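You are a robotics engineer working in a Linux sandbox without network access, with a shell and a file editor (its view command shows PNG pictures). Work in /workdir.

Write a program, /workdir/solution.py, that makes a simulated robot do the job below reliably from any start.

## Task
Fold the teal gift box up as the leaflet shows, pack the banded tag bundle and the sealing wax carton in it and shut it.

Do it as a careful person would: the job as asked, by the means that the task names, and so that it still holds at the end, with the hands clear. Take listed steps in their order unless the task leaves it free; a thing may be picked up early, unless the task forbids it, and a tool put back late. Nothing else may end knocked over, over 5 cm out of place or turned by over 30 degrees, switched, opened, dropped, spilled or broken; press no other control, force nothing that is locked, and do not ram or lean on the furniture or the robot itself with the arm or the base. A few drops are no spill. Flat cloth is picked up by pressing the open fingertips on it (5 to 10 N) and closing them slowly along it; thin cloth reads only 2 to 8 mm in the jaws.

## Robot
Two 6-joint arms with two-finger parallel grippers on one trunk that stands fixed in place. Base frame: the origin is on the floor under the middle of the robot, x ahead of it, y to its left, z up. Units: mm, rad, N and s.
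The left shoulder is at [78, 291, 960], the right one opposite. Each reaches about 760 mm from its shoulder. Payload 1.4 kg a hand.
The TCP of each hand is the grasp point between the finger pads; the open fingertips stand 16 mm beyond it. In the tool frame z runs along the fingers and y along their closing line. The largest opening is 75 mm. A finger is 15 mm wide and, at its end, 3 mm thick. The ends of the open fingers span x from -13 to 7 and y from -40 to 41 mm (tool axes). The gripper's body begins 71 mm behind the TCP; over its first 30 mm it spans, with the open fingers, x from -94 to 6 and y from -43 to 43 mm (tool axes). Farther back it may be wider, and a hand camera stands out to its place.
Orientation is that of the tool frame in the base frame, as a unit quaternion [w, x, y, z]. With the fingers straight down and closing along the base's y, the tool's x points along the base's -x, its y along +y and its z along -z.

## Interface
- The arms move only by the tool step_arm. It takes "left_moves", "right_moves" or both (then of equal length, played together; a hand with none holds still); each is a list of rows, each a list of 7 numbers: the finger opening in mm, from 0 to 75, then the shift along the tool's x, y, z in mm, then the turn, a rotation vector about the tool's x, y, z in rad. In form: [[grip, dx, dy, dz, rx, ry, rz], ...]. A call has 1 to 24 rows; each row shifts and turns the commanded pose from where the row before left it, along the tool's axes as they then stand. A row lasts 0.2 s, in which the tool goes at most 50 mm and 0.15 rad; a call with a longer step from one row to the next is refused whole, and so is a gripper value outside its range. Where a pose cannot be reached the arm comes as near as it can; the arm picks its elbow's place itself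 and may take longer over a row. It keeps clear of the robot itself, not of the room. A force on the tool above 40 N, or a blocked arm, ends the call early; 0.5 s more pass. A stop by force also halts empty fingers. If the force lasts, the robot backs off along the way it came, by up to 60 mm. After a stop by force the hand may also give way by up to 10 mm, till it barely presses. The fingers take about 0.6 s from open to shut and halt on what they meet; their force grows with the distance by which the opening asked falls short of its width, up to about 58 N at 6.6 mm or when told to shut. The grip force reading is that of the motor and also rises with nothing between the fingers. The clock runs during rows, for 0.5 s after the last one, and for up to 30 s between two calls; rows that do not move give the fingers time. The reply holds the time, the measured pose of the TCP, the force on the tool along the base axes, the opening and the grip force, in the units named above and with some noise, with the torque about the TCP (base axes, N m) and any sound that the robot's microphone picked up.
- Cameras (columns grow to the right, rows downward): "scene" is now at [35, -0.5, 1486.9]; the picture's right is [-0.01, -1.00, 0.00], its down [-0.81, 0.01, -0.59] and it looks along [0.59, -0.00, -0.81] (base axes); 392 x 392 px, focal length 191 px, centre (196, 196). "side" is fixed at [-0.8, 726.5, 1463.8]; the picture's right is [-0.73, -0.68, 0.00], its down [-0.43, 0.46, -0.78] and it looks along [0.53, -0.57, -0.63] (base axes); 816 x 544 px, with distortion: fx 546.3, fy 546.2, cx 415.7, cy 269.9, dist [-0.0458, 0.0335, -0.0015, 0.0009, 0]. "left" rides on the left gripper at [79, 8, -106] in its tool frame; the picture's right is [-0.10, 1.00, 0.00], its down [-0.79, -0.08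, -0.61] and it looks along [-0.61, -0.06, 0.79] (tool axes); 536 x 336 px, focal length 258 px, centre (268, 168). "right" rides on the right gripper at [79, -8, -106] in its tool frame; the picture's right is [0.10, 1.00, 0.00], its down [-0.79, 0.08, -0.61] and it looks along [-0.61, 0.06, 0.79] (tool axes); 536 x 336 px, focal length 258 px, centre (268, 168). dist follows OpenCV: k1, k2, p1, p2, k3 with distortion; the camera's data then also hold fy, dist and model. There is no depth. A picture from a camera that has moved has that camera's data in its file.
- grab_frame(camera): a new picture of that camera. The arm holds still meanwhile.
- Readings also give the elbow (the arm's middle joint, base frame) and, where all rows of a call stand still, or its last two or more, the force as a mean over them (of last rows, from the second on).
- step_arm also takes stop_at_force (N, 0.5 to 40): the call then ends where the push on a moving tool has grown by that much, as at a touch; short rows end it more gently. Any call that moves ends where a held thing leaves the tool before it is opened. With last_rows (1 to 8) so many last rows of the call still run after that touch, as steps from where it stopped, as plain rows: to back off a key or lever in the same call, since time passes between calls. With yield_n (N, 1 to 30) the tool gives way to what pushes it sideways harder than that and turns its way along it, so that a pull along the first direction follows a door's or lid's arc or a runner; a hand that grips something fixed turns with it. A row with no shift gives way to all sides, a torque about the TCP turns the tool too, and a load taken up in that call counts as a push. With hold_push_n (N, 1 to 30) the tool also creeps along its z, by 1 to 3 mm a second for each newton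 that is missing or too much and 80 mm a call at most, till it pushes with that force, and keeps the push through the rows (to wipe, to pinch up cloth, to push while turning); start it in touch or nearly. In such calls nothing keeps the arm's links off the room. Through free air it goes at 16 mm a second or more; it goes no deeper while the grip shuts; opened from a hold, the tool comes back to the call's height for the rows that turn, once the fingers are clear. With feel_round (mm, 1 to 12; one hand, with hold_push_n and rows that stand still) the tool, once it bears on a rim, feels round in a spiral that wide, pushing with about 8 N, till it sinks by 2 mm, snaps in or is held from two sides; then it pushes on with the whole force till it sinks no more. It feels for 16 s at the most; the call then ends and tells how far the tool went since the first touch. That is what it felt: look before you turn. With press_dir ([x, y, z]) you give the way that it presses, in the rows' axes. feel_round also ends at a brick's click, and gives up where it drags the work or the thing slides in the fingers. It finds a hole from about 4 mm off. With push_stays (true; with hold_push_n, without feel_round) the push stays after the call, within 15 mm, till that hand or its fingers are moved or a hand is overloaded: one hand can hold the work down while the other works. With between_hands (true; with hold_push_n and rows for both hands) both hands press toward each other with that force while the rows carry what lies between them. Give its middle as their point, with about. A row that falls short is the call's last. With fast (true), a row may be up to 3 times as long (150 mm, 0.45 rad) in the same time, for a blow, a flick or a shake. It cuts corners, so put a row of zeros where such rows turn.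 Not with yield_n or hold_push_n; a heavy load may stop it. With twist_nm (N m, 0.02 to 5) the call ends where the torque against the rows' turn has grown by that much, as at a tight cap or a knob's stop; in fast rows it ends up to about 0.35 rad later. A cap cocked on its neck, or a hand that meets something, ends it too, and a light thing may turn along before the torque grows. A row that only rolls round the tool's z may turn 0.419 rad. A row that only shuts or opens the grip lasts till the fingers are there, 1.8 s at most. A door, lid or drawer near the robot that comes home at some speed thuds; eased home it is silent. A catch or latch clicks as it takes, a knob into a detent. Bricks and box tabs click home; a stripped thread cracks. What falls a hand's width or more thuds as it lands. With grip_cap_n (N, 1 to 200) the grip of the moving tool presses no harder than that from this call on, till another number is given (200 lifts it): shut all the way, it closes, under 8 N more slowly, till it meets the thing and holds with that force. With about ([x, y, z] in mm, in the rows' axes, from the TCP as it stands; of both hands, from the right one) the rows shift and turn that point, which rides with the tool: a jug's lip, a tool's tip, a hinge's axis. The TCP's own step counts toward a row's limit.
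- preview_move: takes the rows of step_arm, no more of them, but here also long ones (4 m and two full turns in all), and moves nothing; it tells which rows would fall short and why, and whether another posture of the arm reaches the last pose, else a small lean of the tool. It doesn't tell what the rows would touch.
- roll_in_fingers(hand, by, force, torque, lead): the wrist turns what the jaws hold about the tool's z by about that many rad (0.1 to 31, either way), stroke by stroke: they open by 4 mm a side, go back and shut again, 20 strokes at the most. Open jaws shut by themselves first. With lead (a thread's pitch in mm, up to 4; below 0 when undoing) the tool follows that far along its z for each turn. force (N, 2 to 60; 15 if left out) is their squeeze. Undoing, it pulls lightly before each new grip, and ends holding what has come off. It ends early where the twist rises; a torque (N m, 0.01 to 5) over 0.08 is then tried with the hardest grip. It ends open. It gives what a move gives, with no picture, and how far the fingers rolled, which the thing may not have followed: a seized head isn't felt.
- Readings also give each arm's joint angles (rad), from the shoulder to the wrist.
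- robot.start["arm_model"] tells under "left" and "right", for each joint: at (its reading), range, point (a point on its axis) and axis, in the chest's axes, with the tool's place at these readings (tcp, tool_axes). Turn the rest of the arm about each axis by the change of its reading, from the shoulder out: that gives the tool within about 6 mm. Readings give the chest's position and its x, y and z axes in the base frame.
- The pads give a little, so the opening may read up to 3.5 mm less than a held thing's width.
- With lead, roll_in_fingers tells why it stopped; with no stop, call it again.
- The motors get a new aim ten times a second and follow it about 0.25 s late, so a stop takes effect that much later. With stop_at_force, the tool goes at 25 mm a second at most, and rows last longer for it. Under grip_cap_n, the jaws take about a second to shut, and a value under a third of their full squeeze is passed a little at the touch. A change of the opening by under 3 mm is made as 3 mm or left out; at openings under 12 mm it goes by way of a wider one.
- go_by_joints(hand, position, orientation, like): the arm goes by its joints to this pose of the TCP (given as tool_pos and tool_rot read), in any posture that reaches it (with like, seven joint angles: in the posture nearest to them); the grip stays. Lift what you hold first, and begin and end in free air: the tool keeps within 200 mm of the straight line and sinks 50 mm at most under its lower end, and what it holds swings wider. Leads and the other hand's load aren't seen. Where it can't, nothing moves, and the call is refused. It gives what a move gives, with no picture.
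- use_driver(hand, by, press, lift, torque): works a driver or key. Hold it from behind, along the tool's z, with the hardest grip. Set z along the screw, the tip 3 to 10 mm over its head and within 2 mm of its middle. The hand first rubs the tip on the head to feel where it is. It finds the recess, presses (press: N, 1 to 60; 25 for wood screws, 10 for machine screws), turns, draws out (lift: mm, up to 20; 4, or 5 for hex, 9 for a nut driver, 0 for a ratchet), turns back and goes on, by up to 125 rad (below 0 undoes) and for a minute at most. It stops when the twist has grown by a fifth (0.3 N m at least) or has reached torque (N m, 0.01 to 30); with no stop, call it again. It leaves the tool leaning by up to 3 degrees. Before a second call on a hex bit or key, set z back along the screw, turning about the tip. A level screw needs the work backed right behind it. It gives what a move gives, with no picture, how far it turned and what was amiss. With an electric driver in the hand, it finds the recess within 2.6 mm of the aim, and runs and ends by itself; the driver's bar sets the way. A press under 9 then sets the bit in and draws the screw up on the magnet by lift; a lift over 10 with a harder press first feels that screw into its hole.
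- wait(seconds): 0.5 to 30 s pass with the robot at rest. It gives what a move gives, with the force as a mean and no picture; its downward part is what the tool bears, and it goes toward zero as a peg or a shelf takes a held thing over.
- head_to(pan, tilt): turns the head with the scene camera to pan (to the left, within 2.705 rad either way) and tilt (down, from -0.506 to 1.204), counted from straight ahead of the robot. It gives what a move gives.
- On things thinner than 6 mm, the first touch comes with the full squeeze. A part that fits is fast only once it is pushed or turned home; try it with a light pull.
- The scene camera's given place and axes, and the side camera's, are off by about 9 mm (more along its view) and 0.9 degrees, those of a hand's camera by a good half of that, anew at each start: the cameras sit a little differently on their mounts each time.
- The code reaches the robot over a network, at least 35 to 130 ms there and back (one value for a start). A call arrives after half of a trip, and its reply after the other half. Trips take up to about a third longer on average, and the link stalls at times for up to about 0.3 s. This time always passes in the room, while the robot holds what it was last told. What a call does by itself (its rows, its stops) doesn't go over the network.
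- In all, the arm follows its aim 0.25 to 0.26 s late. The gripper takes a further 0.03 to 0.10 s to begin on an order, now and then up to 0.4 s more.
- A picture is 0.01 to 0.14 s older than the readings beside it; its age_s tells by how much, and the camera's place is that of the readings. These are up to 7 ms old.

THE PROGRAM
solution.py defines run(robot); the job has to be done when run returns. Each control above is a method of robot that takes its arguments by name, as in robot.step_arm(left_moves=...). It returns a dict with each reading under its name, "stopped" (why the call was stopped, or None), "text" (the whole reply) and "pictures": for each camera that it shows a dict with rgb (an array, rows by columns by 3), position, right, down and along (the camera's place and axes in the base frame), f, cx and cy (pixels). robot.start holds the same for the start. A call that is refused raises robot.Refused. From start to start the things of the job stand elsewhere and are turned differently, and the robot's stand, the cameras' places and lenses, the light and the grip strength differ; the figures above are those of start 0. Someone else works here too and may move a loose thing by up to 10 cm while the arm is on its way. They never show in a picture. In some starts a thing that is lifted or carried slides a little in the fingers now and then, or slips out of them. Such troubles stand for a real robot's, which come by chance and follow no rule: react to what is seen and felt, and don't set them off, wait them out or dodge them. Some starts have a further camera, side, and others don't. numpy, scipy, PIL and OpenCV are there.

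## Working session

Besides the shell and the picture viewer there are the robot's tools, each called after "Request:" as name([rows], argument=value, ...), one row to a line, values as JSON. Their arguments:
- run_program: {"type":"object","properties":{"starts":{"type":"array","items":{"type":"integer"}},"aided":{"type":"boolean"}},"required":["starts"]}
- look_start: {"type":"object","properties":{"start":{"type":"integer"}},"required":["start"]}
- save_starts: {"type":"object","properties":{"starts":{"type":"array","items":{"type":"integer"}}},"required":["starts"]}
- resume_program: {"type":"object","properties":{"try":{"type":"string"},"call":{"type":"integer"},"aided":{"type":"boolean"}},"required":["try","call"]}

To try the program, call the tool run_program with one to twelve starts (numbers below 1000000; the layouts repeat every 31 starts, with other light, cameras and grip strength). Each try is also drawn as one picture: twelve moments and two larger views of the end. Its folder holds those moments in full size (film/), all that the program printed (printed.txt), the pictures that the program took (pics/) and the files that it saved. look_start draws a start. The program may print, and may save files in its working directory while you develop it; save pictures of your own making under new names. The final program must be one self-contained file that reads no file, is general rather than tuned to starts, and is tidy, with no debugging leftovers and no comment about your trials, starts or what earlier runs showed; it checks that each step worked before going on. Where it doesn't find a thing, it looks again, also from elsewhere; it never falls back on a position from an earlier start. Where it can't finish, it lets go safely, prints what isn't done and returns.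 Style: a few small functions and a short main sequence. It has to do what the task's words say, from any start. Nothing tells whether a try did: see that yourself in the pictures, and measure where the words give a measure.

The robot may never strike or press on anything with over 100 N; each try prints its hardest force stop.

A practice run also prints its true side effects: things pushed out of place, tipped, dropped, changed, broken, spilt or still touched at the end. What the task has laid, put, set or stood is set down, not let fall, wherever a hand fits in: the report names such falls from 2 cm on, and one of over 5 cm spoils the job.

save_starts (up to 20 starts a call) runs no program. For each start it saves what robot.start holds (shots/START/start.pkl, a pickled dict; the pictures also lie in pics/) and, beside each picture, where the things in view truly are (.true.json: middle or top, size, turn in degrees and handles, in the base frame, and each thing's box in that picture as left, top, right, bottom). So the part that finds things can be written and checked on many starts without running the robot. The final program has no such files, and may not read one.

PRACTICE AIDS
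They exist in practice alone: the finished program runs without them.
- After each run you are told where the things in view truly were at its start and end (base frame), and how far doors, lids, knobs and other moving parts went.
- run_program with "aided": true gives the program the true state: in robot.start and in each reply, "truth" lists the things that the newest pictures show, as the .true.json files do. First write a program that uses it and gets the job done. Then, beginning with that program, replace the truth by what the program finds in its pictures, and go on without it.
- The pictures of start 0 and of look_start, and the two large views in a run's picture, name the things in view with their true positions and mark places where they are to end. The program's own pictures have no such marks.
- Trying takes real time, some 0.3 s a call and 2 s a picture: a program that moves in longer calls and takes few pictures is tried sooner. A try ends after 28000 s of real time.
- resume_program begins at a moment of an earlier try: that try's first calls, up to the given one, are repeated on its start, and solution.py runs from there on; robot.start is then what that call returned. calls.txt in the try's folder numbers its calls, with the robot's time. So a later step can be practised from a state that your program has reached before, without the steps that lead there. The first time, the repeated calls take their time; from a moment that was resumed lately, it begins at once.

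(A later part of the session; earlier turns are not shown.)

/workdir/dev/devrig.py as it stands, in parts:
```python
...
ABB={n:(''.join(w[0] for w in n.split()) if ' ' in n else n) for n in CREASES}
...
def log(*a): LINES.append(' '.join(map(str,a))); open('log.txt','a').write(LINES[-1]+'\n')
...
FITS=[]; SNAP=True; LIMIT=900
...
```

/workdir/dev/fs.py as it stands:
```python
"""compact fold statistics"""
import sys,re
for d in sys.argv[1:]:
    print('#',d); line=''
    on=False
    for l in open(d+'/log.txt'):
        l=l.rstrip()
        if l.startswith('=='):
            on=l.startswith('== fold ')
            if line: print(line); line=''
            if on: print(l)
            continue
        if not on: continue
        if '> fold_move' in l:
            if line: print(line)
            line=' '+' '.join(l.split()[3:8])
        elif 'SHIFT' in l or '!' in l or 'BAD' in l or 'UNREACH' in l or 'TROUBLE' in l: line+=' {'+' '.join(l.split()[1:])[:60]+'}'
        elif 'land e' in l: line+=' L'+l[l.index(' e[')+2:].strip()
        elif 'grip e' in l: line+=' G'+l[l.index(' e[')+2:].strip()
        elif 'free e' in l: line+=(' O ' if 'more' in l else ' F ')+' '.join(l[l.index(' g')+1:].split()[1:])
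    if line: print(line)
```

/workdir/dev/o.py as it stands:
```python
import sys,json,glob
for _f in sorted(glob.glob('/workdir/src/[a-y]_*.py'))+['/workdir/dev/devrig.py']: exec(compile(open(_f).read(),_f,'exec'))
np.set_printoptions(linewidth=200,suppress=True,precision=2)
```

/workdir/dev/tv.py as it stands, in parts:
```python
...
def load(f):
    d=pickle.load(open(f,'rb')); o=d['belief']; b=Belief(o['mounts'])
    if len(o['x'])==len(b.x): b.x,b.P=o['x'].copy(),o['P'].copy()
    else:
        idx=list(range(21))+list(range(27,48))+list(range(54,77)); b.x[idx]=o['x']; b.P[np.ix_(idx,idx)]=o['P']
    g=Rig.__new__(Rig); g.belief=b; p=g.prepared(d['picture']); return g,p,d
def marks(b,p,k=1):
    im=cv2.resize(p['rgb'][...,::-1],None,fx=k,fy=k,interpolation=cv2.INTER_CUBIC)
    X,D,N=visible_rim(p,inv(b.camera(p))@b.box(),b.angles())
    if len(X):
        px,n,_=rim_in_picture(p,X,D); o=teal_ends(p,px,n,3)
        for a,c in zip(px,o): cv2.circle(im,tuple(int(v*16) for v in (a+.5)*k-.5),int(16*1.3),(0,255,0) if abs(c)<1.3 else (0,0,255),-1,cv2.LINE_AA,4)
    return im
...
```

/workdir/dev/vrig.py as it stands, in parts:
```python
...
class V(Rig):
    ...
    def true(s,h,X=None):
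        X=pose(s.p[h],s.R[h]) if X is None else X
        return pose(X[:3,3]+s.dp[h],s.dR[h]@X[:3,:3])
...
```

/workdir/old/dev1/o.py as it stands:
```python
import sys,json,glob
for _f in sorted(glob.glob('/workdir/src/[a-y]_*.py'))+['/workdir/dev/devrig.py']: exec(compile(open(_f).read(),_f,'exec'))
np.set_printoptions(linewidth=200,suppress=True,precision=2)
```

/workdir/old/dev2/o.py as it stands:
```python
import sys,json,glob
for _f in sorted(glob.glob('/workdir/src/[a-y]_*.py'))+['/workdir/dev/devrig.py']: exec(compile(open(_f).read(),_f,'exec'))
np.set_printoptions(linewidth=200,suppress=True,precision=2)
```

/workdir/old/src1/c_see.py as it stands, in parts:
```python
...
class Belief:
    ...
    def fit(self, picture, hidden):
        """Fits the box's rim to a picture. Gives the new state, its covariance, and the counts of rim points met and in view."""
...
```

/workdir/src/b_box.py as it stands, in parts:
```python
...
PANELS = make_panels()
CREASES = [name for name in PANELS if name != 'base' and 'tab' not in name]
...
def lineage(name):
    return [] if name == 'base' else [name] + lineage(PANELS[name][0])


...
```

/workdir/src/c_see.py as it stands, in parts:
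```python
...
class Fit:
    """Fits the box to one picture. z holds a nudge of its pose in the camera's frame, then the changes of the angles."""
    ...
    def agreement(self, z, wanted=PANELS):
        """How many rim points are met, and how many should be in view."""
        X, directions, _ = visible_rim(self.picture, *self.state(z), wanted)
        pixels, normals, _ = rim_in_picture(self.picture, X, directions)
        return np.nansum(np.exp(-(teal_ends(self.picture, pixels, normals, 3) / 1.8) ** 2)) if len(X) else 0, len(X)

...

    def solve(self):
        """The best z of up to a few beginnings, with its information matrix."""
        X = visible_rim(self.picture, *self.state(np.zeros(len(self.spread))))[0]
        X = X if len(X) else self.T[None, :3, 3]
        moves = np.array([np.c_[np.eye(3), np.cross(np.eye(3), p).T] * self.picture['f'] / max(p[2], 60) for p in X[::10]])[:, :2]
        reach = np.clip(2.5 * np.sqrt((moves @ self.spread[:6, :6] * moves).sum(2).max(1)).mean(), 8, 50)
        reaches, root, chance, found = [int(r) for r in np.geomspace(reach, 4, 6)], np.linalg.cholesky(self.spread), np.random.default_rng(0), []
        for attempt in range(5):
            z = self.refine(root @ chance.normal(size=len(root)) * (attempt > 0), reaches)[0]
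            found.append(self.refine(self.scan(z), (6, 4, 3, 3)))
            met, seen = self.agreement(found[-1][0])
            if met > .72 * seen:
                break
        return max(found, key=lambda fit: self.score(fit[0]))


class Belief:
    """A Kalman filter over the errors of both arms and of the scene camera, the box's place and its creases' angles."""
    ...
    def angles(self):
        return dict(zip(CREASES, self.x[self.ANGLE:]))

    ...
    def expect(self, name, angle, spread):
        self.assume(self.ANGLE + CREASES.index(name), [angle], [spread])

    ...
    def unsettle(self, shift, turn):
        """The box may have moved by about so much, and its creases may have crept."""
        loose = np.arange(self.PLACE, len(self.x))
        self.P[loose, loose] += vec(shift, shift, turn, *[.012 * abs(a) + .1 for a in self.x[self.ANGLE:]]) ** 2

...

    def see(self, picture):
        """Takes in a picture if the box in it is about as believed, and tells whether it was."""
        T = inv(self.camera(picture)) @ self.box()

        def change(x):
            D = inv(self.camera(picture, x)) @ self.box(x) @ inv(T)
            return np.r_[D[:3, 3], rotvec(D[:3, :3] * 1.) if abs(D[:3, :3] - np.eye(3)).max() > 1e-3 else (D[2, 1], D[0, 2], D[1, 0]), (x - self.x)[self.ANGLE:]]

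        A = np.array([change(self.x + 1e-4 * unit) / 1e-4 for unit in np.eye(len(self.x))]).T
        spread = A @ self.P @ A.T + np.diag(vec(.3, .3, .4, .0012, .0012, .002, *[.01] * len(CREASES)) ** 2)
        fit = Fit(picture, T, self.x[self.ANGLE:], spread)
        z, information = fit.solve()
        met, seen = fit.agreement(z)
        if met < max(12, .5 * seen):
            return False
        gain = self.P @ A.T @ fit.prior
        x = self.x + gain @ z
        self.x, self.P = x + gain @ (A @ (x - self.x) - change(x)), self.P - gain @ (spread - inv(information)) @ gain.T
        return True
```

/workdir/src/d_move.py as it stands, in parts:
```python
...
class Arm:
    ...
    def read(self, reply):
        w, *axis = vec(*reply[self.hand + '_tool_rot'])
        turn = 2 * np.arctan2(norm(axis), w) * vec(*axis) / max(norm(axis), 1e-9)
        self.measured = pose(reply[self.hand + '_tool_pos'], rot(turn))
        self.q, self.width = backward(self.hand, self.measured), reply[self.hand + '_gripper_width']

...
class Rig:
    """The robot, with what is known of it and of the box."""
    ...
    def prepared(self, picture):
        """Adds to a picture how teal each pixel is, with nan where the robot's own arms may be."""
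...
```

```bash
cd /workdir; python3 dev/fs.py runs/049_start{0,2,23,3,7} | cut -c1-190
```

```text
# runs/049_start0
== fold near
 al0 pi0 fl1 le15 s0.10 L[-15 -2 -2] g66/0 G[-15 -2 -2] g56/12  box[484 198 -12] F near=9 box[490 197 -12]
 al0 pi0 fl1 le15 s0.11 L[-14 0 -3] g69/0 G[-10 -1 -2] g59/17 F near=16
 al0 pi0 fl0 le15 s0.10 L[-15 2 -3] g69/0 G[-11 1 -3] g58/16 F near=20 box[494 196 -11]
 al0 pi0 fl0 le15 s0.11 L[-15 -0 -3] g69/0 G[-15 -1 -3] g46/16  near=22 F 
 al0 pi0 fl0 le15 s0.11 L[-14 1 -2] g69/0 G[-14 -0 -2] g45/15  near=25 F 
 al0 pi0 fl0 le15 s0.10 L[-14 -1 -3] g69/0 G[-14 -1 -2] g44/15  near=29 F 
 al0 pi0 fl0 le15 s0.10 L[-13 -0 -2] g70/0 G[-4 0 -2] g23/5  near=62 F near=46 {133s SHIFT [500 197 -11] -> [470 237 -11]}
 al35 pi10 fl0 le0 s0.02 L[-7 2 -3] g75/0 {left -0.04 [0.12 1.21 0.96 1.58 1.47 1.52]} O near=69 {152s SHIFT [490 213 -12] -> [460 213 6]} G[4 0 1] g2/35  near=79
 al0 pi0 fl0 le0 s0.14 L[-15 4 -4] g75/0 O near=76
== fold far
 al0 pi-10 fl1 le0 s0.09 L[3 4 -3] g66/0 G[8 3 -4] g52/10 F far=10 box[434 219 3]
 al0 pi0 fl1 le0 s0.13 L[-0 1 -3] g70/4 G[-1 1 -3] g69/15 F far=26 box[415 222 2]
 al0 pi0 fl1 le0 s0.14 L[-1 1 -4] g69/1 G[-1 1 -4] g68/16 F far=51
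 al0 pi0 fl1 le0 s0.14 L[-4 3 -3] g75/0 O far=76 box[409 223 2] {241s SHIFT [413 221 2] -> [443 221 2]} G[-0 0 -1] g2/35  near=82 box[403 221 1]
 al0 pi0 fl1 le0 s0.13 L[-3 2 -3] g75/0 O far=81
== fold top
 al0 pi0 fl1 le0 s0.13 L[-0 -5 -2] g66/0 G[-0 -6 -2] g63/8 F top=8 inner=7 box[428 230 1]
 al0 pi0 fl1 le0 s0.14 L[0 -2 -2] g68/0 G[1 -1 -2] g68/16 F inner=17 box[426 241 0]
 al0 pi0 fl1 le0 s0.14 L[0 -1 -2] g69/0 G[1 2 -2] g62/10  top=14 inner=24 F inner=35
 al0 pi0 fl1 le0 s0.14 L[-1 1 -2] g75/0 O inner=44 {326s SHIFT [431 240 0] -> [431 200 0]} G[1 1 -2] g2/36  near=83
# runs/049_start2
== fold far
 al0 pi0 fl0 le0 s0.13 L[4 -0 -3] g66/0 G[7 -0 -4] g57/10 F far=18 box[389 111 19]
 al0 pi0 fl0 le0 s0.14 L[2 -0 -4] g68/0 G[0 -1 -4] g65/16 F far=29 box[376 109 18]
 al0 pi0 fl0 le0 s0.14 L[1 0 -4] g69/0 {stopped: stopped in row 1 (left hand): the held thing left t} G[-11 4 5] g17/3  far=65 box[367 110 18] F far=52
 al0 pi0 fl0 le0 s0.14 {stopped: stopped in row 5 (left hand): the force on the tool} L[10 -5 1] g75/0 O far=65 box[362 108 17]
 al0 pi0 fl0 le0 s0.14 L[-2 -0 -3] g75/0 O far=77
 al0 pi0 fl0 le0 s0.14 L[-4 -2 -3] g75/0 O far=82
== fold near
 al35 pi-10 fl1 le8 s0.09 L[-4 -5 -3] g67/1 G[-4 -5 -3] g66/8 F near=18
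 al35 pi-10 fl1 le8 s0.08 L[-2 -4 -4] g69/0 G[-2 -4 -4] g65/16 F near=25 box[366 112 18]
 al0 pi-10 fl1 le8 s0.10 L[-3 -6 -4] g69/0 G[-4 -6 -4] g59/14 F near=31 box[371 116 18]
 al35 pi0 fl1 le0 s0.12 L[-5 2 -3] g69/0 G[1 -0 -2] g20/6  near=68 F near=57
 al0 pi0 fl1 le0 s0.14 L[-4 1 -3] g75/0 O near=76
 al0 pi0 fl1 le0 s0.14 L[-2 1 -3] g75/0 O near=81
== fold top
 al-15 pi0 fl0 le0 s0.12 L[-5 -5 -2] g66/0 G[-5 -8 -3] g55/12  box[373 112 19] F near=64 inner=9 box[371 137 19]
 al15 pi10 fl0 le0 s0.10 L[-8 -6 -1] g66/0 G[-7 -16 -3] g44/8  top=-2 inner=7 box[373 131 19] F top=0 inner=18 box[366 145 19]
 al0 pi0 fl1 le0 s0.12 L[2 -9 -2] g66/0 G[2 -17 -4] g45/11  top=-3 inner=11 box[368 139 19] F top=0 inner=21 box[360 159 19]
 al0 pi0 fl1 le0 s0.14 L[1 -1 -4] g69/0 G[1 -0 -4] g67/15 F inner=30 box[353 174 19]
 al0 pi0 fl1 le0 s0.14 L[-1 -1 -5] g69/1 G[1 -1 -4] g43/10  top=3 inner=45 F inner=38 box[350 183 19]
 al0 pi0 fl1 le0 s0.14 L[1 0 -4] g75/0 O inner=51 box[348 193 19]
# runs/049_start23
== fold near
 al-35 pi10 fl1 le15 s0.07 L[-7 8 -4] g67/0 G[-5 8 -3] g63/10 F near=15
 al-35 pi10 fl1 le15 s0.07 L[-6 6 -4] g69/0 G[-5 7 -4] g62/16 F near=19
 al-35 pi10 fl1 le15 s0.07 L[-5 8 -4] g69/0 G[-11 7 -3] g47/14  near=21 F 
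 al-35 pi10 fl1 le15 s0.07 L[-7 9 -4] g69/0 G[-11 9 -3] g45/15  near=24 F 
 al-35 pi10 fl1 le15 s0.07 L[-5 8 -4] g69/0 G[-12 8 -3] g44/15  near=27 F box[538 104 20]
 al-35 pi10 fl1 le15 s0.07 L[-7 9 -4] g69/0 G[-12 8 -3] g44/16  near=29 F 
 al-35 pi10 fl1 le15 s0.07 L[-5 7 -4] g69/0 G[-8 6 -3] g40/21  near=34 F box[544 106 21]
 al-35 pi20 fl1 le8 s0.06 L[-6 8 -3] g69/0 G[-5 7 -2] g48/5  near=48 F near=53
 al-35 pi20 fl1 le0 s0.08 L[-8 10 -3] g75/0 O near=72
 al0 pi30 fl1 le0 s0.07 L[-8 6 -4] g75/0 O near=79
== fold far
 {165s SHIFT [537 96 20] -> [477 256 20]} G[0 2 -2] g2/34  near=84 box[540 105 21]
 al0 pi-20 fl1 le0 s0.07 L[5 9 -6] g66/0 G[7 8 -6] g55/8  box[485 258 20] F far=16 box[470 256 19]
 al0 pi0 fl1 le0 s0.12 L[0 6 -5] g69/0 G[0 6 -5] g64/16 F far=28 box[455 254 18] {216s SHIFT [457 250 18] -> [457 330 -0]} G[1 2 1] g2/32  near=83
 al0 pi0 fl0 le0 s0.12 L[-1 1 -4] g69/0 G[4 -0 -3] g40/23  far=34 box[449 331 0] F far=58 box[445 332 0] {253s SHIFT [446 328 -1] -> [476 248 -1]} G[-1 -1 -4] g2/33  near=84
 al0 pi0 fl0 le0 s0.13 L[-3 1 -3] g75/0 O far=77
 al0 pi0 fl0 le0 s0.13 {stopped: stopped in row 5 (left hand): the force on the tool} L[-0 -1 1] g75/0 O far=81
== fold top
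 al0 pi0 fl1 le0 s0.13 L[-1 -4 -4] g66/0 G[-0 -8 -5] g58/12 F inner=16 box[470 264 0]
 al0 pi0 fl1 le0 s0.14 L[-0 -0 -4] g70/4 G[-0 0 -4] g69/15 F inner=27 box[469 275 0]
 al0 pi0 fl1 le0 s0.14 L[-0 -0 -4] g70/0 G[-0 -1 -4] g66/16 F inner=38 top=3
 al0 pi0 fl1 le0 s0.14 L[-2 2 -5] g75/0 O inner=52 box[470 281 0] {357s SHIFT [466 275 -1] -> [496 75 17]} G[1 2 -3] g2/54  near=84
# runs/049_start3
== fold far wing
 al0 pi0 fl0 le0 s0.13 L[7 -1 -2] g66/0 G[12 -1 -3] g51/12 F fw=6 box[404 237 27]
 al-15 pi0 fl0 le0 s0.13 L[1 -2 -4] g69/2 G[1 -2 -4] g68/15 F fw=29 box[400 232 29]
 al0 pi0 fl0 le8 s0.12 L[1 -2 -3] g68/0 G[-11 -1 -2] g28/5  fw=80 F fw=58
 al0 pi10 fl0 le0 s0.10 L[-2 -2 -4] g75/0 O fw=93
== fold near wing
 {95s SHIFT [396 239 30] -> [486 159 30]}
 al0 pi-20 fl1 le0 s0.10 L[-6 -6 -2] g66/0 G[-8 -4 -2] g58/10 F 
 al15 pi-20 fl1 le0 s0.09 L[-8 -6 -2] g66/0  box[464 179 30] G[-15 -4 -2] g49/9 F box[465 183 31]
 al0 pi-20 fl1 le0 s0.10 L[-3 -5 -3] g67/0 G[-4 -4 -3] g64/10 F nw=2
 al0 pi-20 fl1 le0 s0.10 L[-4 -4 -3] g67/1 G[-3 -4 -3] g64/12 F 
 al15 pi-20 fl1 le0 s0.09 L[-7 -5 -2] g67/0  box[459 181 32] G[-8 -4 -3] g64/11 F nw=5
 al0 pi-20 fl1 le0 s0.10 L[-4 -4 -3] g69/1 G[-5 -4 -3] g62/15 F 
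 al0 pi-20 fl1 le0 s0.10 L[-1 -5 -3] g69/2  nw=4 G[-3 -5 -3] g63/15 F nw=5 box[455 179 32]
 al0 pi-20 fl1 le0 s0.10 L[-3 -5 -3] g69/1 G[-3 -4 -3] g64/15 F 
 al0 pi-20 fl1 le0 s0.10 L[-2 -4 -3] g69/0 G[-2 -4 -3] g67/15 F 
 al15 pi-20 fl1 le0 s0.09 L[-4 -4 -3] g69/0 G[-3 -4 -3] g65/15 F 
 al15 pi-20 fl1 le0 s0.09 L[-2 -6 -3] g69/2 G[-2 -6 -3] g67/17 F nw=7 box[451 177 33]
 al15 pi-20 fl1 le0 s0.09 L[-2 -5 -3] g69/0 G[-3 -5 -3] g66/15 F nw=31 {288s TROUBLE the near wing crease does not stay folded}
# runs/049_start7
== fold far wing
 al-15 pi0 fl0 le0 s0.13 L[3 -2 -3] g66/0 G[8 -3 -4] g53/8 F fw=11 box[456 156 31]
 al0 pi0 fl0 le8 s0.12 L[-2 -1 -4] g70/4 G[-2 -1 -4] g69/16 F fw=31
 al0 pi10 fl0 le0 s0.12 L[-1 -4 -5] g68/0 G[-12 -3 -4] g24/5  fw=81 F fw=60 box[453 151 33]
 al-15 pi10 fl0 le0 s0.11 L[-3 -4 -6] g75/0 O fw=92
== fold near wing
 al15 pi-30 fl1 le0 s0.07 L[-2 -8 -6] g67/4 G[-2 -7 -6] g66/14 F nw=30
 al0 pi-30 fl1 le0 s0.08 L[0 -8 -6] g68/2 G[10 -9 -5] g24/7  nw=82 F nw=61
 al0 pi-20 fl1 le0 s0.10 L[-3 -8 -5] g75/0 O nw=91
== fold flap
 al0 pi10 fl0 le0 s0.12 L[4 7 -3] g66/0 G[3 10 -4] g55/9 F flap=7 fw=72
 al0 pi10 fl0 le0 s0.12 L[2 8 -3] g66/0 G[2 9 -3] g58/8  box[449 152 32] F flap=24 box[458 144 33]
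 al0 pi10 fl0 le0 s0.12 L[2 3 -4] g69/0 G[0 10 -4] g42/8  flap=36 F flap=38 box[459 138 33]
 al0 pi10 fl0 le0 s0.12 L[1 1 -4] g75/0 O flap=60 {196s SHIFT [443 145 34] -> [413 225 34]}
```

```bash
cd /workdir; cut -c1-150 runs/049_start12/log.txt | sed -n 176,215p; python3 - <<'E'
import pickle
L=pickle.load(open('/workdir/runs/049_start12/log.pkl','rb'))
for c in L:
    if 224<=c[0]<=265 and c[1]=='step_arm': a=c[4]; print(c[0],round(c[3]['time'],1),{k[:6]:round(a[k]) for k in ('near','far','front','top','inner')},round(a['near front ear']),round(a['far front ear']))
E
```

```text
  > front_move r al0 pi0 fl0 s0.12 c0.00 pair0.11
  > press_move l sp1 ro80 le20 to0 s0.13 c0.01 pair0.00
239 480s look r 118/153 d[0 -1 -0]  W near:79/68 top:29/1 inner:27/54 far:80/70 | 
241 483s   l above+down+hold e[-10 1 -6] g0/38  
242 483s look r 113/142 d[1 -1 -0] E[3 5 0] W near:79/68 top:29/1 inner:28/54 far:78/70 | 
243 485s   r above+land e[-2 -5 -0] g75/0  
245 488s   r swing e[-1 2 -3] g75/0 h[-0 -3 1] nfe=98 front=92 inner=50 ffe=98
247 490s   r more e[-1 2 -3] g75/0 h[-0 -3 1] 
249 491s   r more e[-2 1 -5] g75/0 h[-0 -2 1] nfe=96 ffe=95
251 492s   r more e[-2 -1 -7] g75/0 h[0 -2 1] nfe=92 front=88 ffe=91
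252 494s   r keep+free e[0 0 -1] g75/0 h[-0 -0 0] nfe=67 front=47 ffe=68
254 496s look r 107/138 d[-2 -8 0] E[6 13 0] W near:78/67 nfe:62/67 front:42/47 top:28/-0 inner:29/50 far:77/68 ffe:64/68 | 
  > front_move r al-12 pi0 fl0 s0.11 c0.01 pair0.11
  > press_move l sp1 ro80 le20 to0 s0.13 c0.01 pair0.00
256 498s look r 109/130 d[-2 1 -0] E[7 12 1] W near:78/67 nfe:61/67 front:42/47 top:25/-0 inner:30/50 far:79/68 ffe:64/68 | 
258 501s   l above+down+hold e[-12 -0 -6] g0/39  
259 501s look r 108/127 d[-0 0 -0] E[7 11 1] W near:78/67 nfe:61/67 front:42/47 top:24/-0 inner:30/50 far:80/68 ffe:64/68 | 
260 503s   r above+land e[-2 -1 1] g75/0  nfe=60 front=24 top=4 inner=80 ffe=63
262 506s   r swing e[-2 -1 -7] g75/0 h[-0 -3 0] nfe=105 front=96 top=-1 inner=49 ffe=106
263 509s   r keep+free e[-0 1 -1] g75/0 h[-0 -1 0] nfe=70 front=50 ffe=71
265 511s look r 109/124 d[-0 1 -0] E[6 11 1] W near:78/68 nfe:61/70 front:45/50 top:24/-1 inner:30/49 far:80/69 ffe:64/70 fbe:82/86 | 
265 511s MARK raise_front 
== lock_front
== roll_over
  > front_move r al0 pi-40 fl0 s0.03 c0.08 pair0.05
  > pinch_move l si1 al40 pi-10 fl1 s0.11 c0.02 pair0.00
270 518s look r 81/100 d[1 4 -1] E[5 9 1] W near:77/68 nfe:62/70 top:23/-1 inner:31/49 far:79/69 ffe:64/70 fbe:82/86 | 
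Traceback (most recent call last):
  File "solution.py", line 2025, in run
    try: step(g)
         ~~~~^^^
  File "solution.py", line 1868, in fold_front
    lock_front(rig)
    ~~~~~~~~~~^^^^^
  File "solution.py", line 1956, in <lambda>
    old=owner[name] if isinstance(owner,dict) else getattr(owner,name); new=lambda *a,**k: f(old,*a,**k)
                                                                                           ~^^^^^^^^^^^^
  File "solution.py", line 2018, in _
    log('==',_n,*[x for x in a if isinstance(x,str)]); r=old(g,*a,**k); mark(g,_n); return r
                                                         ~~~^^^^^^^^^^
226 466.9 {'near': 79, 'far': 82, 'front': 0, 'top': 1, 'inner': 54} 60 63
227 470.4 {'near': 74, 'far': 76, 'front': 31, 'top': 1, 'inner': 54} 62 64
229 471.5 {'near': 69, 'far': 72, 'front': 41, 'top': 1, 'inner': 54} 65 67
231 472.7 {'near': 68, 'far': 70, 'front': 45, 'top': 1, 'inner': 54} 67 68
233 473.8 {'near': 68, 'far': 70, 'front': 49, 'top': 1, 'inner': 54} 69 71
235 476.6 {'near': 68, 'far': 70, 'front': 25, 'top': 1, 'inner': 54} 60 63
236 478.6 {'near': 68, 'far': 70, 'front': 25, 'top': 1, 'inner': 54} 60 63
238 480.2 {'near': 68, 'far': 70, 'front': 25, 'top': 1, 'inner': 54} 60 63
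240 482.7 {'near': 68, 'far': 70, 'front': 25, 'top': 1, 'inner': 54} 60 63
243 484.9 {'near': 68, 'far': 70, 'front': 25, 'top': 1, 'inner': 54} 60 63
244 488.5 {'near': 67, 'far': 68, 'front': 92, 'top': 0, 'inner': 50} 98 98
246 489.6 {'near': 67, 'far': 68, 'front': 92, 'top': 0, 'inner': 50} 98 98
248 490.7 {'near': 67, 'far': 68, 'front': 90, 'top': 0, 'inner': 50} 96 95
250 491.8 {'near': 67, 'far': 68, 'front': 88, 'top': 0, 'inner': 50} 92 91
252 494.4 {'near': 67, 'far': 68, 'front': 47, 'top': 0, 'inner': 50} 67 68
253 496.5 {'near': 67, 'far': 68, 'front': 47, 'top': 0, 'inner': 50} 67 68
255 498.2 {'near': 67, 'far': 68, 'front': 47, 'top': 0, 'inner': 50} 67 68
257 500.8 {'near': 67, 'far': 68, 'front': 47, 'top': 0, 'inner': 50} 67 68
260 503.0 {'near': 67, 'far': 68, 'front': 24, 'top': 4, 'inner': 80} 60 63
261 506.5 {'near': 68, 'far': 69, 'front': 96, 'top': -1, 'inner': 49} 105 106
263 509.2 {'near': 68, 'far': 69, 'front': 50, 'top': -1, 'inner': 49} 70 71
264 511.1 {'near': 68, 'far': 69, 'front': 50, 'top': -1, 'inner': 49} 70 70
```

```bash
cd /workdir; grep -n "near=\|far=" runs/049_start2/log.txt | tail -22 | cut -c1-140; echo; grep -n "fw=" runs/049_start7/log.txt | tail -4 | cut -c1-140; echo;  grep -n "near=\|far=" runs/049_start0/log.txt | tail -14 | cut -c1-140
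```

```text
61:72 156s   l fold+free e[-0 -1 -2] g75/0  near=25 box[366 112 18]
66:76 169s   l fold+free e[1 -1 0] g75/0  near=31 box[371 116 18]
70:79 176s   l grip e[1 -0 -2] g20/6  near=68
71:81 182s   l fold+free e[0 -0 -1] g75/0  near=57
75:85 194s   l fold+more+free e[1 -0 -2] g75/0  near=76
79:89 205s   l fold+more+free e[2 -0 0] g75/0  near=81
87:98 225s   l fold+free e[1 -0 1] g75/0  near=64 inner=9 box[371 137 19]
120:134 317s   l grip e[4 1 -1] g2/32  near=77
122:139 324s look l 64/113 d[-2 -4 0] E[13 4 -1] W near:69/78 top:30/2 inner:24/51 | near=78 box[395 74 -35]
126:146 334s   l above+down+hold e[-13 -6 -4] g0/37  near=67
128:150 340s   r above+down+push+squeeze e[22 -32 5] g46/0  near=66 front=-2 far=110 ffe=9
129:153 344s look r 96/133 d[2 -1 -2] E[3 8 2] W top:28/1 inner:25/51 ffe:66/-0 | front=0 top=1 far=82 ffe=-0
134:161 359s   l grip e[5 1 -1] g2/32  near=77
144:180 388s   l above+down+push+squeeze e[12 5 4] g23/0  far=103 fbe=5
145:183 392s look l 110/153 d[7 -6 -0] E[2 9 1] W near:65/78 top:28/1 fbe:88/2 inner:25/51 ffe:66/-0 | far=82 fbe=2 box[391 113 3]
151:192 416s   l grip e[-1 3 -0] g2/35  near=82
159:209 442s   r above+down+push+squeeze e[-24 -29 -2] g42/0  near=102 nfe=20 front=-3 top=2 box[388 126 19]
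160:212 446s look r 55/102 d[-2 -8 1] E[5 7 2] W nfe:65/7 top:28/2 fbe:88/2 inner:27/51 ffe:66/-0 | near=81 nfe=7 front=0
165:220 468s   l grip e[1 2 -2] g2/32  near=85
167:225 474s look l 64/92 d[3 3 -0] E[3 5 1] W nfe:62/7 top:27/2 fbe:88/2 inner:27/51 ffe:65/-0 | near=81 box[387 90 -16]
173:236 494s   l above+down+push+squeeze e[-8 4 0] g23/0  near=100 nbe=8 top=-0 box[390 74 -13]
174:239 498s look l 97/140 d[-18 -1 0] E[1 10 1] W nbe:87/8 nfe:62/6 top:27/0 fbe:88/2 inner:27/51 ffe:65/-0 | near=81 box[401 79 -18]

33:44 76s   l grip e[-12 -3 -4] g24/5  fw=81
34:46 82s   l fold+free e[-1 0 1] g75/0  fw=60 box[453 151 33]
38:50 94s   l fold+more+free e[0 1 0] g75/0  fw=92
63:77 156s   l fold+free e[-2 -0 0] g75/0  flap=7 fw=72

140:169 350s look l 85/95 d[4 -0 -0]  W top:33/13 inner:23/43 | near=76 box[422 205 0]
145:172 360s   l grip e[0 1 -2] g2/36  near=82 box[418 204 0]
147:177 365s look l 87/98 d[5 2 -0]  W top:33/13 inner:23/43 | near=76 box[448 85 -18]
153:188 380s   r above+down+push+squeeze e[22 -2 8] g42/0  top=10 far=111
154:191 384s look r 122/153 d[-2 1 -2] E[7 -2 1] W top:34/10 inner:22/43 ffe:70/-1 | far=81
159:199 404s   l grip e[0 -1 -2] g2/36  near=82 box[443 85 -19]
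161:204 409s look l 91/114 d[3 -0 -0] E[6 -1 -0] W top:32/10 inner:22/43 ffe:66/-1 | near=76 box[445 164 0]
165:211 420s   r above+down+hold e[-8 -4 -4] g0/44  near=73
167:215 428s   l above+down+push+squeeze e[14 5 7] g24/0  far=103
168:218 432s look l 92/117 d[4 -7 -0]  W top:32/10 inner:22/43 ffe:66/-1 fbe:88/1 | far=81
174:228 447s   r above+down+push+squeeze e[-18 -31 -6] g45/0  nfe=17 near=102 front=-3 box[448 169 2]
175:231 450s look r 64/95 d[-14 3 -0] E[6 -3 -0] W nfe:60/5 top:32/10 inner:23/43 ffe:67/-1 fbe:111/1 | nfe=5 near=76 front=0 box[451 170 4]
181:243 472s   l above+down+push+squeeze e[1 1 -0] g26/0  near=70 nbe=159
203:273 514s   r swing e[-1 -44 -40] g75/0 h[0 -1 1] near=68 box[453 178 4]
```

```bash
cd /workdir; cat dev/fake.py; python3 - <<'E'
import json,glob,numpy as np
for k in range(31):
    d=json.load(open(glob.glob(f'shots/{k}/pics/*scene.true.json')[0]))
    d=d if isinstance(d,list) else d.get('things',d)
    out=[]
    for t in d:
        if t['name'] in('sealing wax carton','banded tag bundle','teal gift box') or 'board' in t['name']:
            x,y,z=t['centre']; h=np.degrees(np.arctan2(y+300,x-60))
            out.append(f"{t['name'].split()[-1]} {x:.0f},{y:.0f} y{t['yaw']:.0f}"+(f" r{np.hypot(x-60,y+300):.0f} d{(t['yaw']-h+90)%180-90:.0f}" if t['name'][0] in 'sb' and 'board' not in t['name'] else ''))
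    print(k,' | '.join(out))
E
```

```text
"""A kinematic stand-in for the robot: checks that a script runs and stays in reach."""
import sys,pickle,os,json,glob
K=int(sys.argv[1]); os.makedirs(f'/tmp/fake_start{K}',exist_ok=True); os.chdir(f'/tmp/fake_start{K}'); open('log.txt','w')
src=open('/workdir/solution.py').read(); exec(compile(src,'/workdir/solution.py','exec'))
from scipy.spatial.transform import Rotation
TV,PLACE0,THINGS=pickle.load(open('/workdir/v/tables.pkl','rb'))[K%31]
class Fake:
    class Refused(Exception): pass
    def __init__(s,start):
        s.start=dict(pickle.load(open(f'/workdir/shots/{start}/start.pkl','rb')))
        s.T={h:pose(s.start[h+'_tool_pos'],Rotation.from_quat(np.roll(s.start[h+'_tool_rot'],-1)).as_matrix()) for h in HANDS}; s.w={h:75 for h in HANDS}; s.t=0; s.cap=200; s.item=0
    def reply(s):
        r={'stopped':None,'time':s.t}
        for h in HANDS: r.update({h+'_tool_pos':s.T[h][:3,3],h+'_tool_rot':np.roll(Rotation.from_matrix(s.T[h][:3,:3]).as_quat(),1),h+'_gripper_width':s.w[h] or (45 if s.cap==11 else 5),h+'_wrist_force':[0,0,0],h+'_gripper_force':0})
        return r
    def step_arm(s,**kw):
        s.cap=kw.get('grip_cap_n',s.cap); json.dumps(kw)
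        for h in HANDS:
            assert len(kw.get(h+'_moves',[]))<=24
            for row in kw.get(h+'_moves',[]):
                k=3 if kw.get('fast') else 1
                assert norm(row[1:4])<=50*k and norm(row[4:])<=.15*k and 0<=row[0]<=75,row
                s.T[h]=s.T[h]@nudge(vec(*row[1:])); s.w[h]=row[0]
        s.t+=.6+.2*max(len(kw.get(h+'_moves',[])) for h in HANDS)
        G=gap(*[arm_balls(h,backward(h,s.T[h]),s.w[h]) for h in HANDS])
        if G<40: log('   GAP',round(G))
        return s.reply()
    def wait(s,seconds): s.t+=seconds; return s.reply()
    def head_to(s,**k): return s.reply()
    def grab_frame(s,camera): return {'pictures':s.start['pictures']}
SNAP=False; LIMIT=5000
Rig.look=lambda s,c,p=None: True
Rig.picture=lambda s,c: None
Rig.touched=lambda *a: None
Rig.off_aim=lambda *a: np.zeros(3)
def find_box(rig,*a): rig.belief.assume(60,PLACE0,(1,1,1)); rig.heard='click'; return True
Table.__init__=lambda s,*a: s.__dict__.update(TV)
def spot_items(rig,p,items):
    for i in items:
        if i.place is None: i.place=vec(*THINGS[i.name]['centre'][:2],THINGS[i.name]['yaw'])
    return True
Item.locate=lambda s,rig,p,m,*a: (1,vec(*m))
@wrap(globals(),'draw_nearer')
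def _(old,g,item): old(g,item); d=SHOULDER[RIGHT][:2]-item.place[:2]; item.place[:2]+=60*d/norm(d); log('DRAWN')
@wrap(globals(),'click_move')
def _(old,g): g.heard='click'; return old(g)
@wrap(globals(),'shift_box')
def _(old,g,m,goal): old(g,m,goal); g.belief.place[:]=goal
@wrap(Belief,'expect')
def _(old,b,n,a,s): old(b,n,{('front',40):50,('lid',78):90,('back',85):88}.get((n,a),a+3*(a>80 and n.endswith(' ear'))),s)
f=Fake(K%31)
if STATE:
    d=pickle.load(open(STATE,'rb')); f.T={h:d['arms'][h]['command'] for h in HANDS}
run(f)
0 box 488,198 y-12 | bundle 687,-248 y28 r629 d23 | carton 644,-157 y21 r601 d7
1 box 469,169 y-18 | bundle 564,-96 y139 r544 d-63 | carton 494,-167 y132 r454 d-65
2 box 399,111 y20 | bundle 461,-191 y178 r416 d-17 | carton 453,-291 y171 r393 d-10
3 box 408,242 y26 | bundle 555,-130 y146 r523 d-53 | carton 495,-210 y139 r444 d-53
4 box 383,219 y9 | bundle 605,-25 y137 r610 d-70 | carton 533,-95 y130 r516 d-73
5 box 475,209 y36 | bundle 375,-126 y-130 r360 d21 | carton 449,-194 y-137 r403 d28
6 box 330,215 y-9 | bundle 405,-114 y149 r392 d-59 | carton 348,-197 y142 r306 d-58
7 box 462,159 y30 | bundle 579,-235 y2 r523 d-5 | carton 581,-135 y-5 r547 d-23
8 box 465,165 y24 | bundle 377,-291 y-4 r317 d-6 | carton 390,-192 y-11 r347 d-29 | board 384,-242 y-7
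9 box 402,113 y22 | bundle 328,-292 y-4 r268 d-6 | carton 341,-193 y-11 r301 d-32 | board 334,-242 y-7
10 box 367,62 y-22 | bundle 513,-303 y-11 r453 d-11 | carton 537,-206 y-18 r486 d-29 | board 525,-254 y-14
11 box 498,227 y-1 | bundle 496,-69 y165 r493 d-43 | carton 464,-164 y158 r426 d-41
12 box 427,179 y8 | bundle 447,-126 y102 r424 d78 | carton 348,-142 y95 r328 d66
13 box 380,128 y9 | bundle 536,-221 y6 r483 d-3 | carton 531,-121 y-1 r504 d-22
14 box 499,108 y5 | bundle 751,-150 y80 r707 d68 | carton 653,-127 y73 r618 d57
15 box 457,164 y-6 | bundle 485,-157 y-138 r448 d23 | carton 547,-234 y-145 r491 d27
16 box 499,264 y17 | bundle 566,-94 y17 r546 d-5 | carton 542,3 y10 r569 d-22
17 box 442,141 y-17 | bundle 632,-139 y120 r594 d-76 | carton 543,-184 y113 r497 d-81
18 box 441,126 y-10 | bundle 511,-158 y-163 r473 d-0 | carton 536,-255 y-170 r478 d5 | board 524,-207 y-166
19 box 483,162 y39 | bundle 586,-178 y-122 r540 d45 | carton 668,-235 y-129 r611 d45
20 box 365,286 y32 | bundle 547,-63 y163 r542 d-43 | carton 512,-157 y156 r474 d-42
21 box 504,113 y2 | bundle 595,-272 y107 r536 d-76 | carton 498,-297 y100 r438 d-80 | board 546,-285 y104
22 box 418,69 y-9 | bundle 502,-235 y-57 r447 d-65 | carton 588,-185 y-64 r540 d-76
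23 box 534,102 y20 | bundle 604,-312 y14 r544 d15 | carton 585,-214 y7 r532 d-2
24 box 392,138 y36 | bundle 478,-210 y150 r428 d-42 | carton 424,-294 y143 r364 d-38 | board 451,-252 y147
25 box 538,129 y25 | bundle 557,-242 y-147 r500 d26 | carton 606,-329 y-154 r547 d29
26 box 525,158 y22 | bundle 604,-166 y83 r560 d69 | carton 506,-149 y76 r471 d57
27 box 520,132 y34 | bundle 654,-155 y100 r611 d86 | carton 554,-168 y93 r511 d78
28 box 414,118 y-26 | bundle 479,-286 y-43 r419 d-45 | carton 551,-217 y-50 r498 d-60 | board 515,-252 y-46
29 box 431,63 y7 | bundle 380,-225 y-121 r329 d46 | carton 463,-281 y-128 r403 d49 | board 422,-253 y-124
30 box 395,179 y14 | bundle 471,-174 y-37 r430 d-54 | carton 536,-98 y-44 r517 d-67
```

```bash
cd /workdir; cp -r src old/src_049
cat dev/tv.py; python3 - <<'E'
import re
p='/workdir/src/c_see.py'; s=open(p).read()
s=s.replace('''    def solve(self):
''','''    def surprises(self, z):
        """The creases whose panels are not seen where z has them but plainly at quite another angle."""
        found = {}
        for i, name in enumerate(CREASES):
            met, seen = self.agreement(z, [name])
            if met > .6 * seen + 3 or self.angles[i] < 10 and self.spread[6 + i, 6 + i] < 9:
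                continue
            carried, unit = [other for other in PANELS if name in lineage(other)], np.arange(len(z)) == 6 + i
            trials = {angle: self.agreement(np.where(unit, angle - self.angles[i], z), carried) for angle in range(0, 111, 3)}
            angle, (most, of) = max(trials.items(), key=lambda trial: trial[1][0] - .5 * trial[1][1])
            met, seen = self.agreement(z, carried)
            if most - .5 * of > max(met - .5 * seen, 0) + 3 and most > .7 * of and abs(angle - self.angles[i] - z[6 + i]) > 5:
                found[name], z = angle, np.where(unit, angle - self.angles[i], z)
        return found

    def solve(self):
''')
s=s.replace('''    def see(self, picture):''','''    def see(self, picture, first=True):''')
s=s.replace('''        met, seen = fit.agreement(z)
        if met < max(12, .5 * seen):
            return False
''','''        met, seen = fit.agreement(z)
        surprises = fit.surprises(z) if first and met > .4 * seen else {}
        for name, angle in surprises.items():
            self.expect(name, angle, 6)
        if surprises:
            return self.see(picture, False)
        if met < max(12, .5 * seen):
            return False
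''')
s=s.replace(".012 * abs(a) + .1",".02 * abs(a) + .1")
open(p,'w').write(s)
E
cat > dev/ts.py <<'E'
"""replays looks of a run through the current vision, carrying nothing over: shows angle errors before/after"""
exec(open('/workdir/dev/o.py').read())
import time
for d in sys.argv[1:]:
    for f in sorted(glob.glob(d+'/look*.pkl')):
        D=pickle.load(open(f,'rb')); b=Belief(D['belief']['mounts']); b.__dict__.update(D['belief']); g=Rig.__new__(Rig); g.belief=b
        t={n:x['now'] for n,x in D['truth'].items() if 'now' in x}; a0=b.angles(); S=[]
        old=Fit.surprises
        def spy(s,z): t0=time.time(); r=old(s,z); S.append((r,time.time()-t0)); return r
        Fit.surprises=spy; p=g.prepared(D['picture']); ok=b.see(p); Fit.surprises=old; a=b.angles()
        wrong=' '.join(f'{ABB[n]}:{a[n]:.0f}/{t[n]:.0f}' for n in t if abs(a[n]-t[n])>7 and n not in('top','inner'))
        if wrong or (S and S[0][0]): print(f[-22:-4],p['name'][0],ok,'%d/%d'%FITS[-1],'S',{ABB[k]:(round(a0[k]),v,round(t[k])) for k,v in S[0][0].items()} if S else None,'%.2fs'%(S[0][1] if S else 0),'W',wrong)
E
python3 dev/ts.py runs/049_start{2,7,12} 2>&1 | cut -c1-170
```

```text
exec(open('/workdir/dev/o.py').read())
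import copy
def load(f):
    d=pickle.load(open(f,'rb')); o=d['belief']; b=Belief(o['mounts'])
    if len(o['x'])==len(b.x): b.x,b.P=o['x'].copy(),o['P'].copy()
    else:
        idx=list(range(21))+list(range(27,48))+list(range(54,77)); b.x[idx]=o['x']; b.P[np.ix_(idx,idx)]=o['P']
    g=Rig.__new__(Rig); g.belief=b; p=g.prepared(d['picture']); return g,p,d
def marks(b,p,k=1):
    im=cv2.resize(p['rgb'][...,::-1],None,fx=k,fy=k,interpolation=cv2.INTER_CUBIC)
    X,D,N=visible_rim(p,inv(b.camera(p))@b.box(),b.angles())
    if len(X):
        px,n,_=rim_in_picture(p,X,D); o=teal_ends(p,px,n,3)
        for a,c in zip(px,o): cv2.circle(im,tuple(int(v*16) for v in (a+.5)*k-.5),int(16*1.3),(0,255,0) if abs(c)<1.3 else (0,0,255),-1,cv2.LINE_AA,4)
    return im
def tip(b,p): return apply(inv(b.box())@b.tool(p['name'],p['joints']),FINGERTIPS) if p['name']!='scene' else b.place.copy()
if __name__=='__main__':
    R=np.random.default_rng(1); bad=0; n=0
    for f in sys.argv[1:]:
        g,p,d=load(f); b=g.belief; tr={k:t['now'] for k,t in d['truth'].items() if 'now' in t}
        for k,a in tr.items(): b.expect(k,a,.5 if k in d['fresh'] else 3)
        b.unsettle(2,1); t=time.time(); b0=copy.deepcopy(b); met,seen=b.see(p); t=time.time()-t; ref=tip(b,p)
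        cv2.imwrite('/tmp/'+f.split('/')[-2][:3]+f.split('/')[-2][-2:]+'_'+f[-7:-4]+p['name'][0]+'.png',marks(b,p))
        # perturbed
        c=copy.deepcopy(b0); c.x[60:63]+=R.normal(size=3)*(5,5,2); c.unsettle(6,2.5)
        X,_,N=visible_rim(p,inv(b.camera(p))@b.box(),b.angles()); names=list(PANELS); cnt={k:(N==names.index(k)).sum() for k in CREASES if k not in('top','front','back','lid')}
        k=max(cnt,key=lambda k:cnt[k]*(1+5*(tr.get(k,0)>10))); c.expect(k,tr.get(k,0)+R.normal()*10,12); t2=time.time(); m2,s2=c.see(p); t2=time.time()-t2
        e=tip(c,p)-ref; ea=c.angles()[k]-tr.get(k,0); flag=abs(e).max()>2 or abs(ea)>4 or met<.6*seen; bad+=flag; n+=1
        if flag or os.environ.get('ALL'): print(f[5:8],f.split('/')[1][-2:],f[-7:-4],p['name'][0],f'{met:.0f}/{seen} {t:.2f}s d{fmt(ref-tip(b0,p))} | {m2:.0f}/{s2} {t2:.2f}s e{fmt(e)} {ABB[k]}({cnt[k]})={tr.get(k,0):.0f} {ea:+.1f}±{c.doubt(k):.1f}')
    print(bad,'of',n)
049_start2/look099 l True 54/69 S {} 0.12s W near:80/64
049_start2/look104 l True 48/80 S {} 0.27s W near:80/64
049_start2/look108 l True 69/75 S {'top': (-3, 12, 0)} 0.13s W near:79/64
049_start2/look113 l True 63/67 S {} 0.13s W near:78/64
049_start2/look118 l True 65/70 S {} 0.13s W near:78/65
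049_start2/look123 l True 68/72 S {} 0.17s W near:78/65
049_start2/look127 l True 64/69 S {} 0.31s W near:78/65
049_start2/look139 l True 64/113 S {} 0.34s W near:69/78
049_start2/look142 r True 45/62 S {} 0.24s W near:70/78
049_start2/look153 r True 95/133 S {} 0.24s W ffe:66/-0
049_start2/look158 l True 110/125 S {'ffe': (66, 0, 0)} 0.24s W 
049_start2/look166 l False 41/113 S None 0.00s W near:65/78 ffe:66/-0
049_start2/look167 l False 51/115 S {} 0.30s W near:65/78 ffe:66/-0
049_start2/look170 s True 240/267 S {'ffe': (66, 0, 0)} 0.20s W near:65/78
049_start2/look173 l True 97/106 S {} 0.17s W near:65/78 ffe:66/-0
049_start2/look177 l True 97/106 S {} 0.18s W near:65/78 ffe:66/-0
049_start2/look183 l True 119/140 S {'fbe': (88, 3, 2)} 0.23s W near:65/78 ffe:66/-0
049_start2/look188 l True 72/127 S {'ffe': (66, 0, 0)} 0.24s W near:65/78 fbe:88/2
049_start2/look189 l True 96/126 S {'ffe': (66, 0, 0)} 0.26s W fbe:88/2
049_start2/look197 l True 100/124 S {'ffe': (66, 0, 0)} 0.22s W fbe:88/2
049_start2/look202 r True 79/88 S {} 0.21s W fbe:88/2 ffe:66/-0
049_start2/look206 r True 79/88 S {} 0.20s W fbe:88/2 ffe:66/-0
049_start2/look212 r True 74/103 S {'ffe': (66, 0, 0)} 0.36s W nfe:65/7 fbe:88/2
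049_start2/look217 l True 98/106 S {'ffe': (66, 0, 0), 'nfe': (65, 6, 7)} 0.39s W fbe:88/2
049_start2/look225 l True 87/105 S {'ffe': (65, 0, 0)} 0.48s W nfe:62/7 fbe:88/2
049_start2/look229 l True 115/123 S {} 0.41s W nfe:62/7 fbe:88/2 ffe:65/-0
049_start2/look233 l True 114/122 S {} 0.26s W nfe:62/7 fbe:88/2 ffe:65/-0
049_start2/look239 l True 97/140 S {} 0.38s W nbe:87/8 nfe:62/6 fbe:88/2 ffe:65/-0
049_start2/look243 r True 141/157 S {'ffe': (65, 0, 0), 'fbe': (88, 0, 2)} 0.35s W nbe:87/8 nfe:62/6
049_start2/look247 r True 99/115 S {'ffe': (64, 0, 0), 'fbe': (75, 0, 2)} 0.30s W nbe:87/8 nfe:62/6
049_start7/look078 l True 67/76 S {'fw': (92, 72, 72)} 0.10s W 
049_start7/look083 l True 65/73 S {'fw': (92, 72, 72)} 0.11s W 
049_start7/look088 l True 56/76 S {} 0.10s W fw:91/72
049_start7/look092 l True 55/79 S {} 0.11s W fw:90/72
049_start7/look096 l True 111/143 S {'fw': (90, 72, 72)} 0.14s W 
049_start7/look101 l True 97/138 S {} 0.09s W fw:84/72
049_start7/look105 l True 132/181 S {} 0.17s W fw:82/72
049_start7/look109 l True 108/156 S {} 0.16s W fw:82/72
049_start7/look116 l True 88/93 S {} 0.24s W fw:80/72
49_start12/look225 r True 117/130 S {'inner': (25, 18, 54)} 0.32s W 
49_start12/look237 r True 121/152 S {'fbe': (86, 48, 86)} 0.41s W near:79/68 far:81/70 fbe:48/86
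49_start12/look239 r True 121/151 S {'fbe': (86, 42, 86)} 0.39s W near:79/68 far:80/70 fbe:42/86
49_start12/look242 r True 114/140 S {'fbe': (85, 57, 86)} 0.38s W near:79/68 far:78/70 fbe:57/86
49_start12/look254 r True 107/138 S {} 0.38s W near:78/67 far:77/68
49_start12/look256 r True 109/130 S {} 0.31s W near:78/67 far:79/68
49_start12/look259 r True 108/127 S {} 0.33s W near:78/67 far:80/68
49_start12/look265 r True 108/124 S {} 0.34s W near:78/68 nfe:61/70 far:80/69
49_start12/look270 r True 81/100 S {} 0.36s W near:77/68 nfe:62/70 far:79/69
```

```bash
cd /workdir; python3 - <<'E'
exec(open('/workdir/dev/tv.py').read().split("if __name__")[0])
ims=[]
for f in ('049_start2/look153','049_start2/look212','049_start2/look239','049_start12/look237'):
    g,p,d=load('runs/'+f+'.pkl'); g.belief.see(p); ims.append(marks(g.belief,p))
cv2.imwrite('v/out.png',np.vstack([np.hstack(ims[:2]),np.hstack(ims[2:])]))
E
```

```text
(no output)
```

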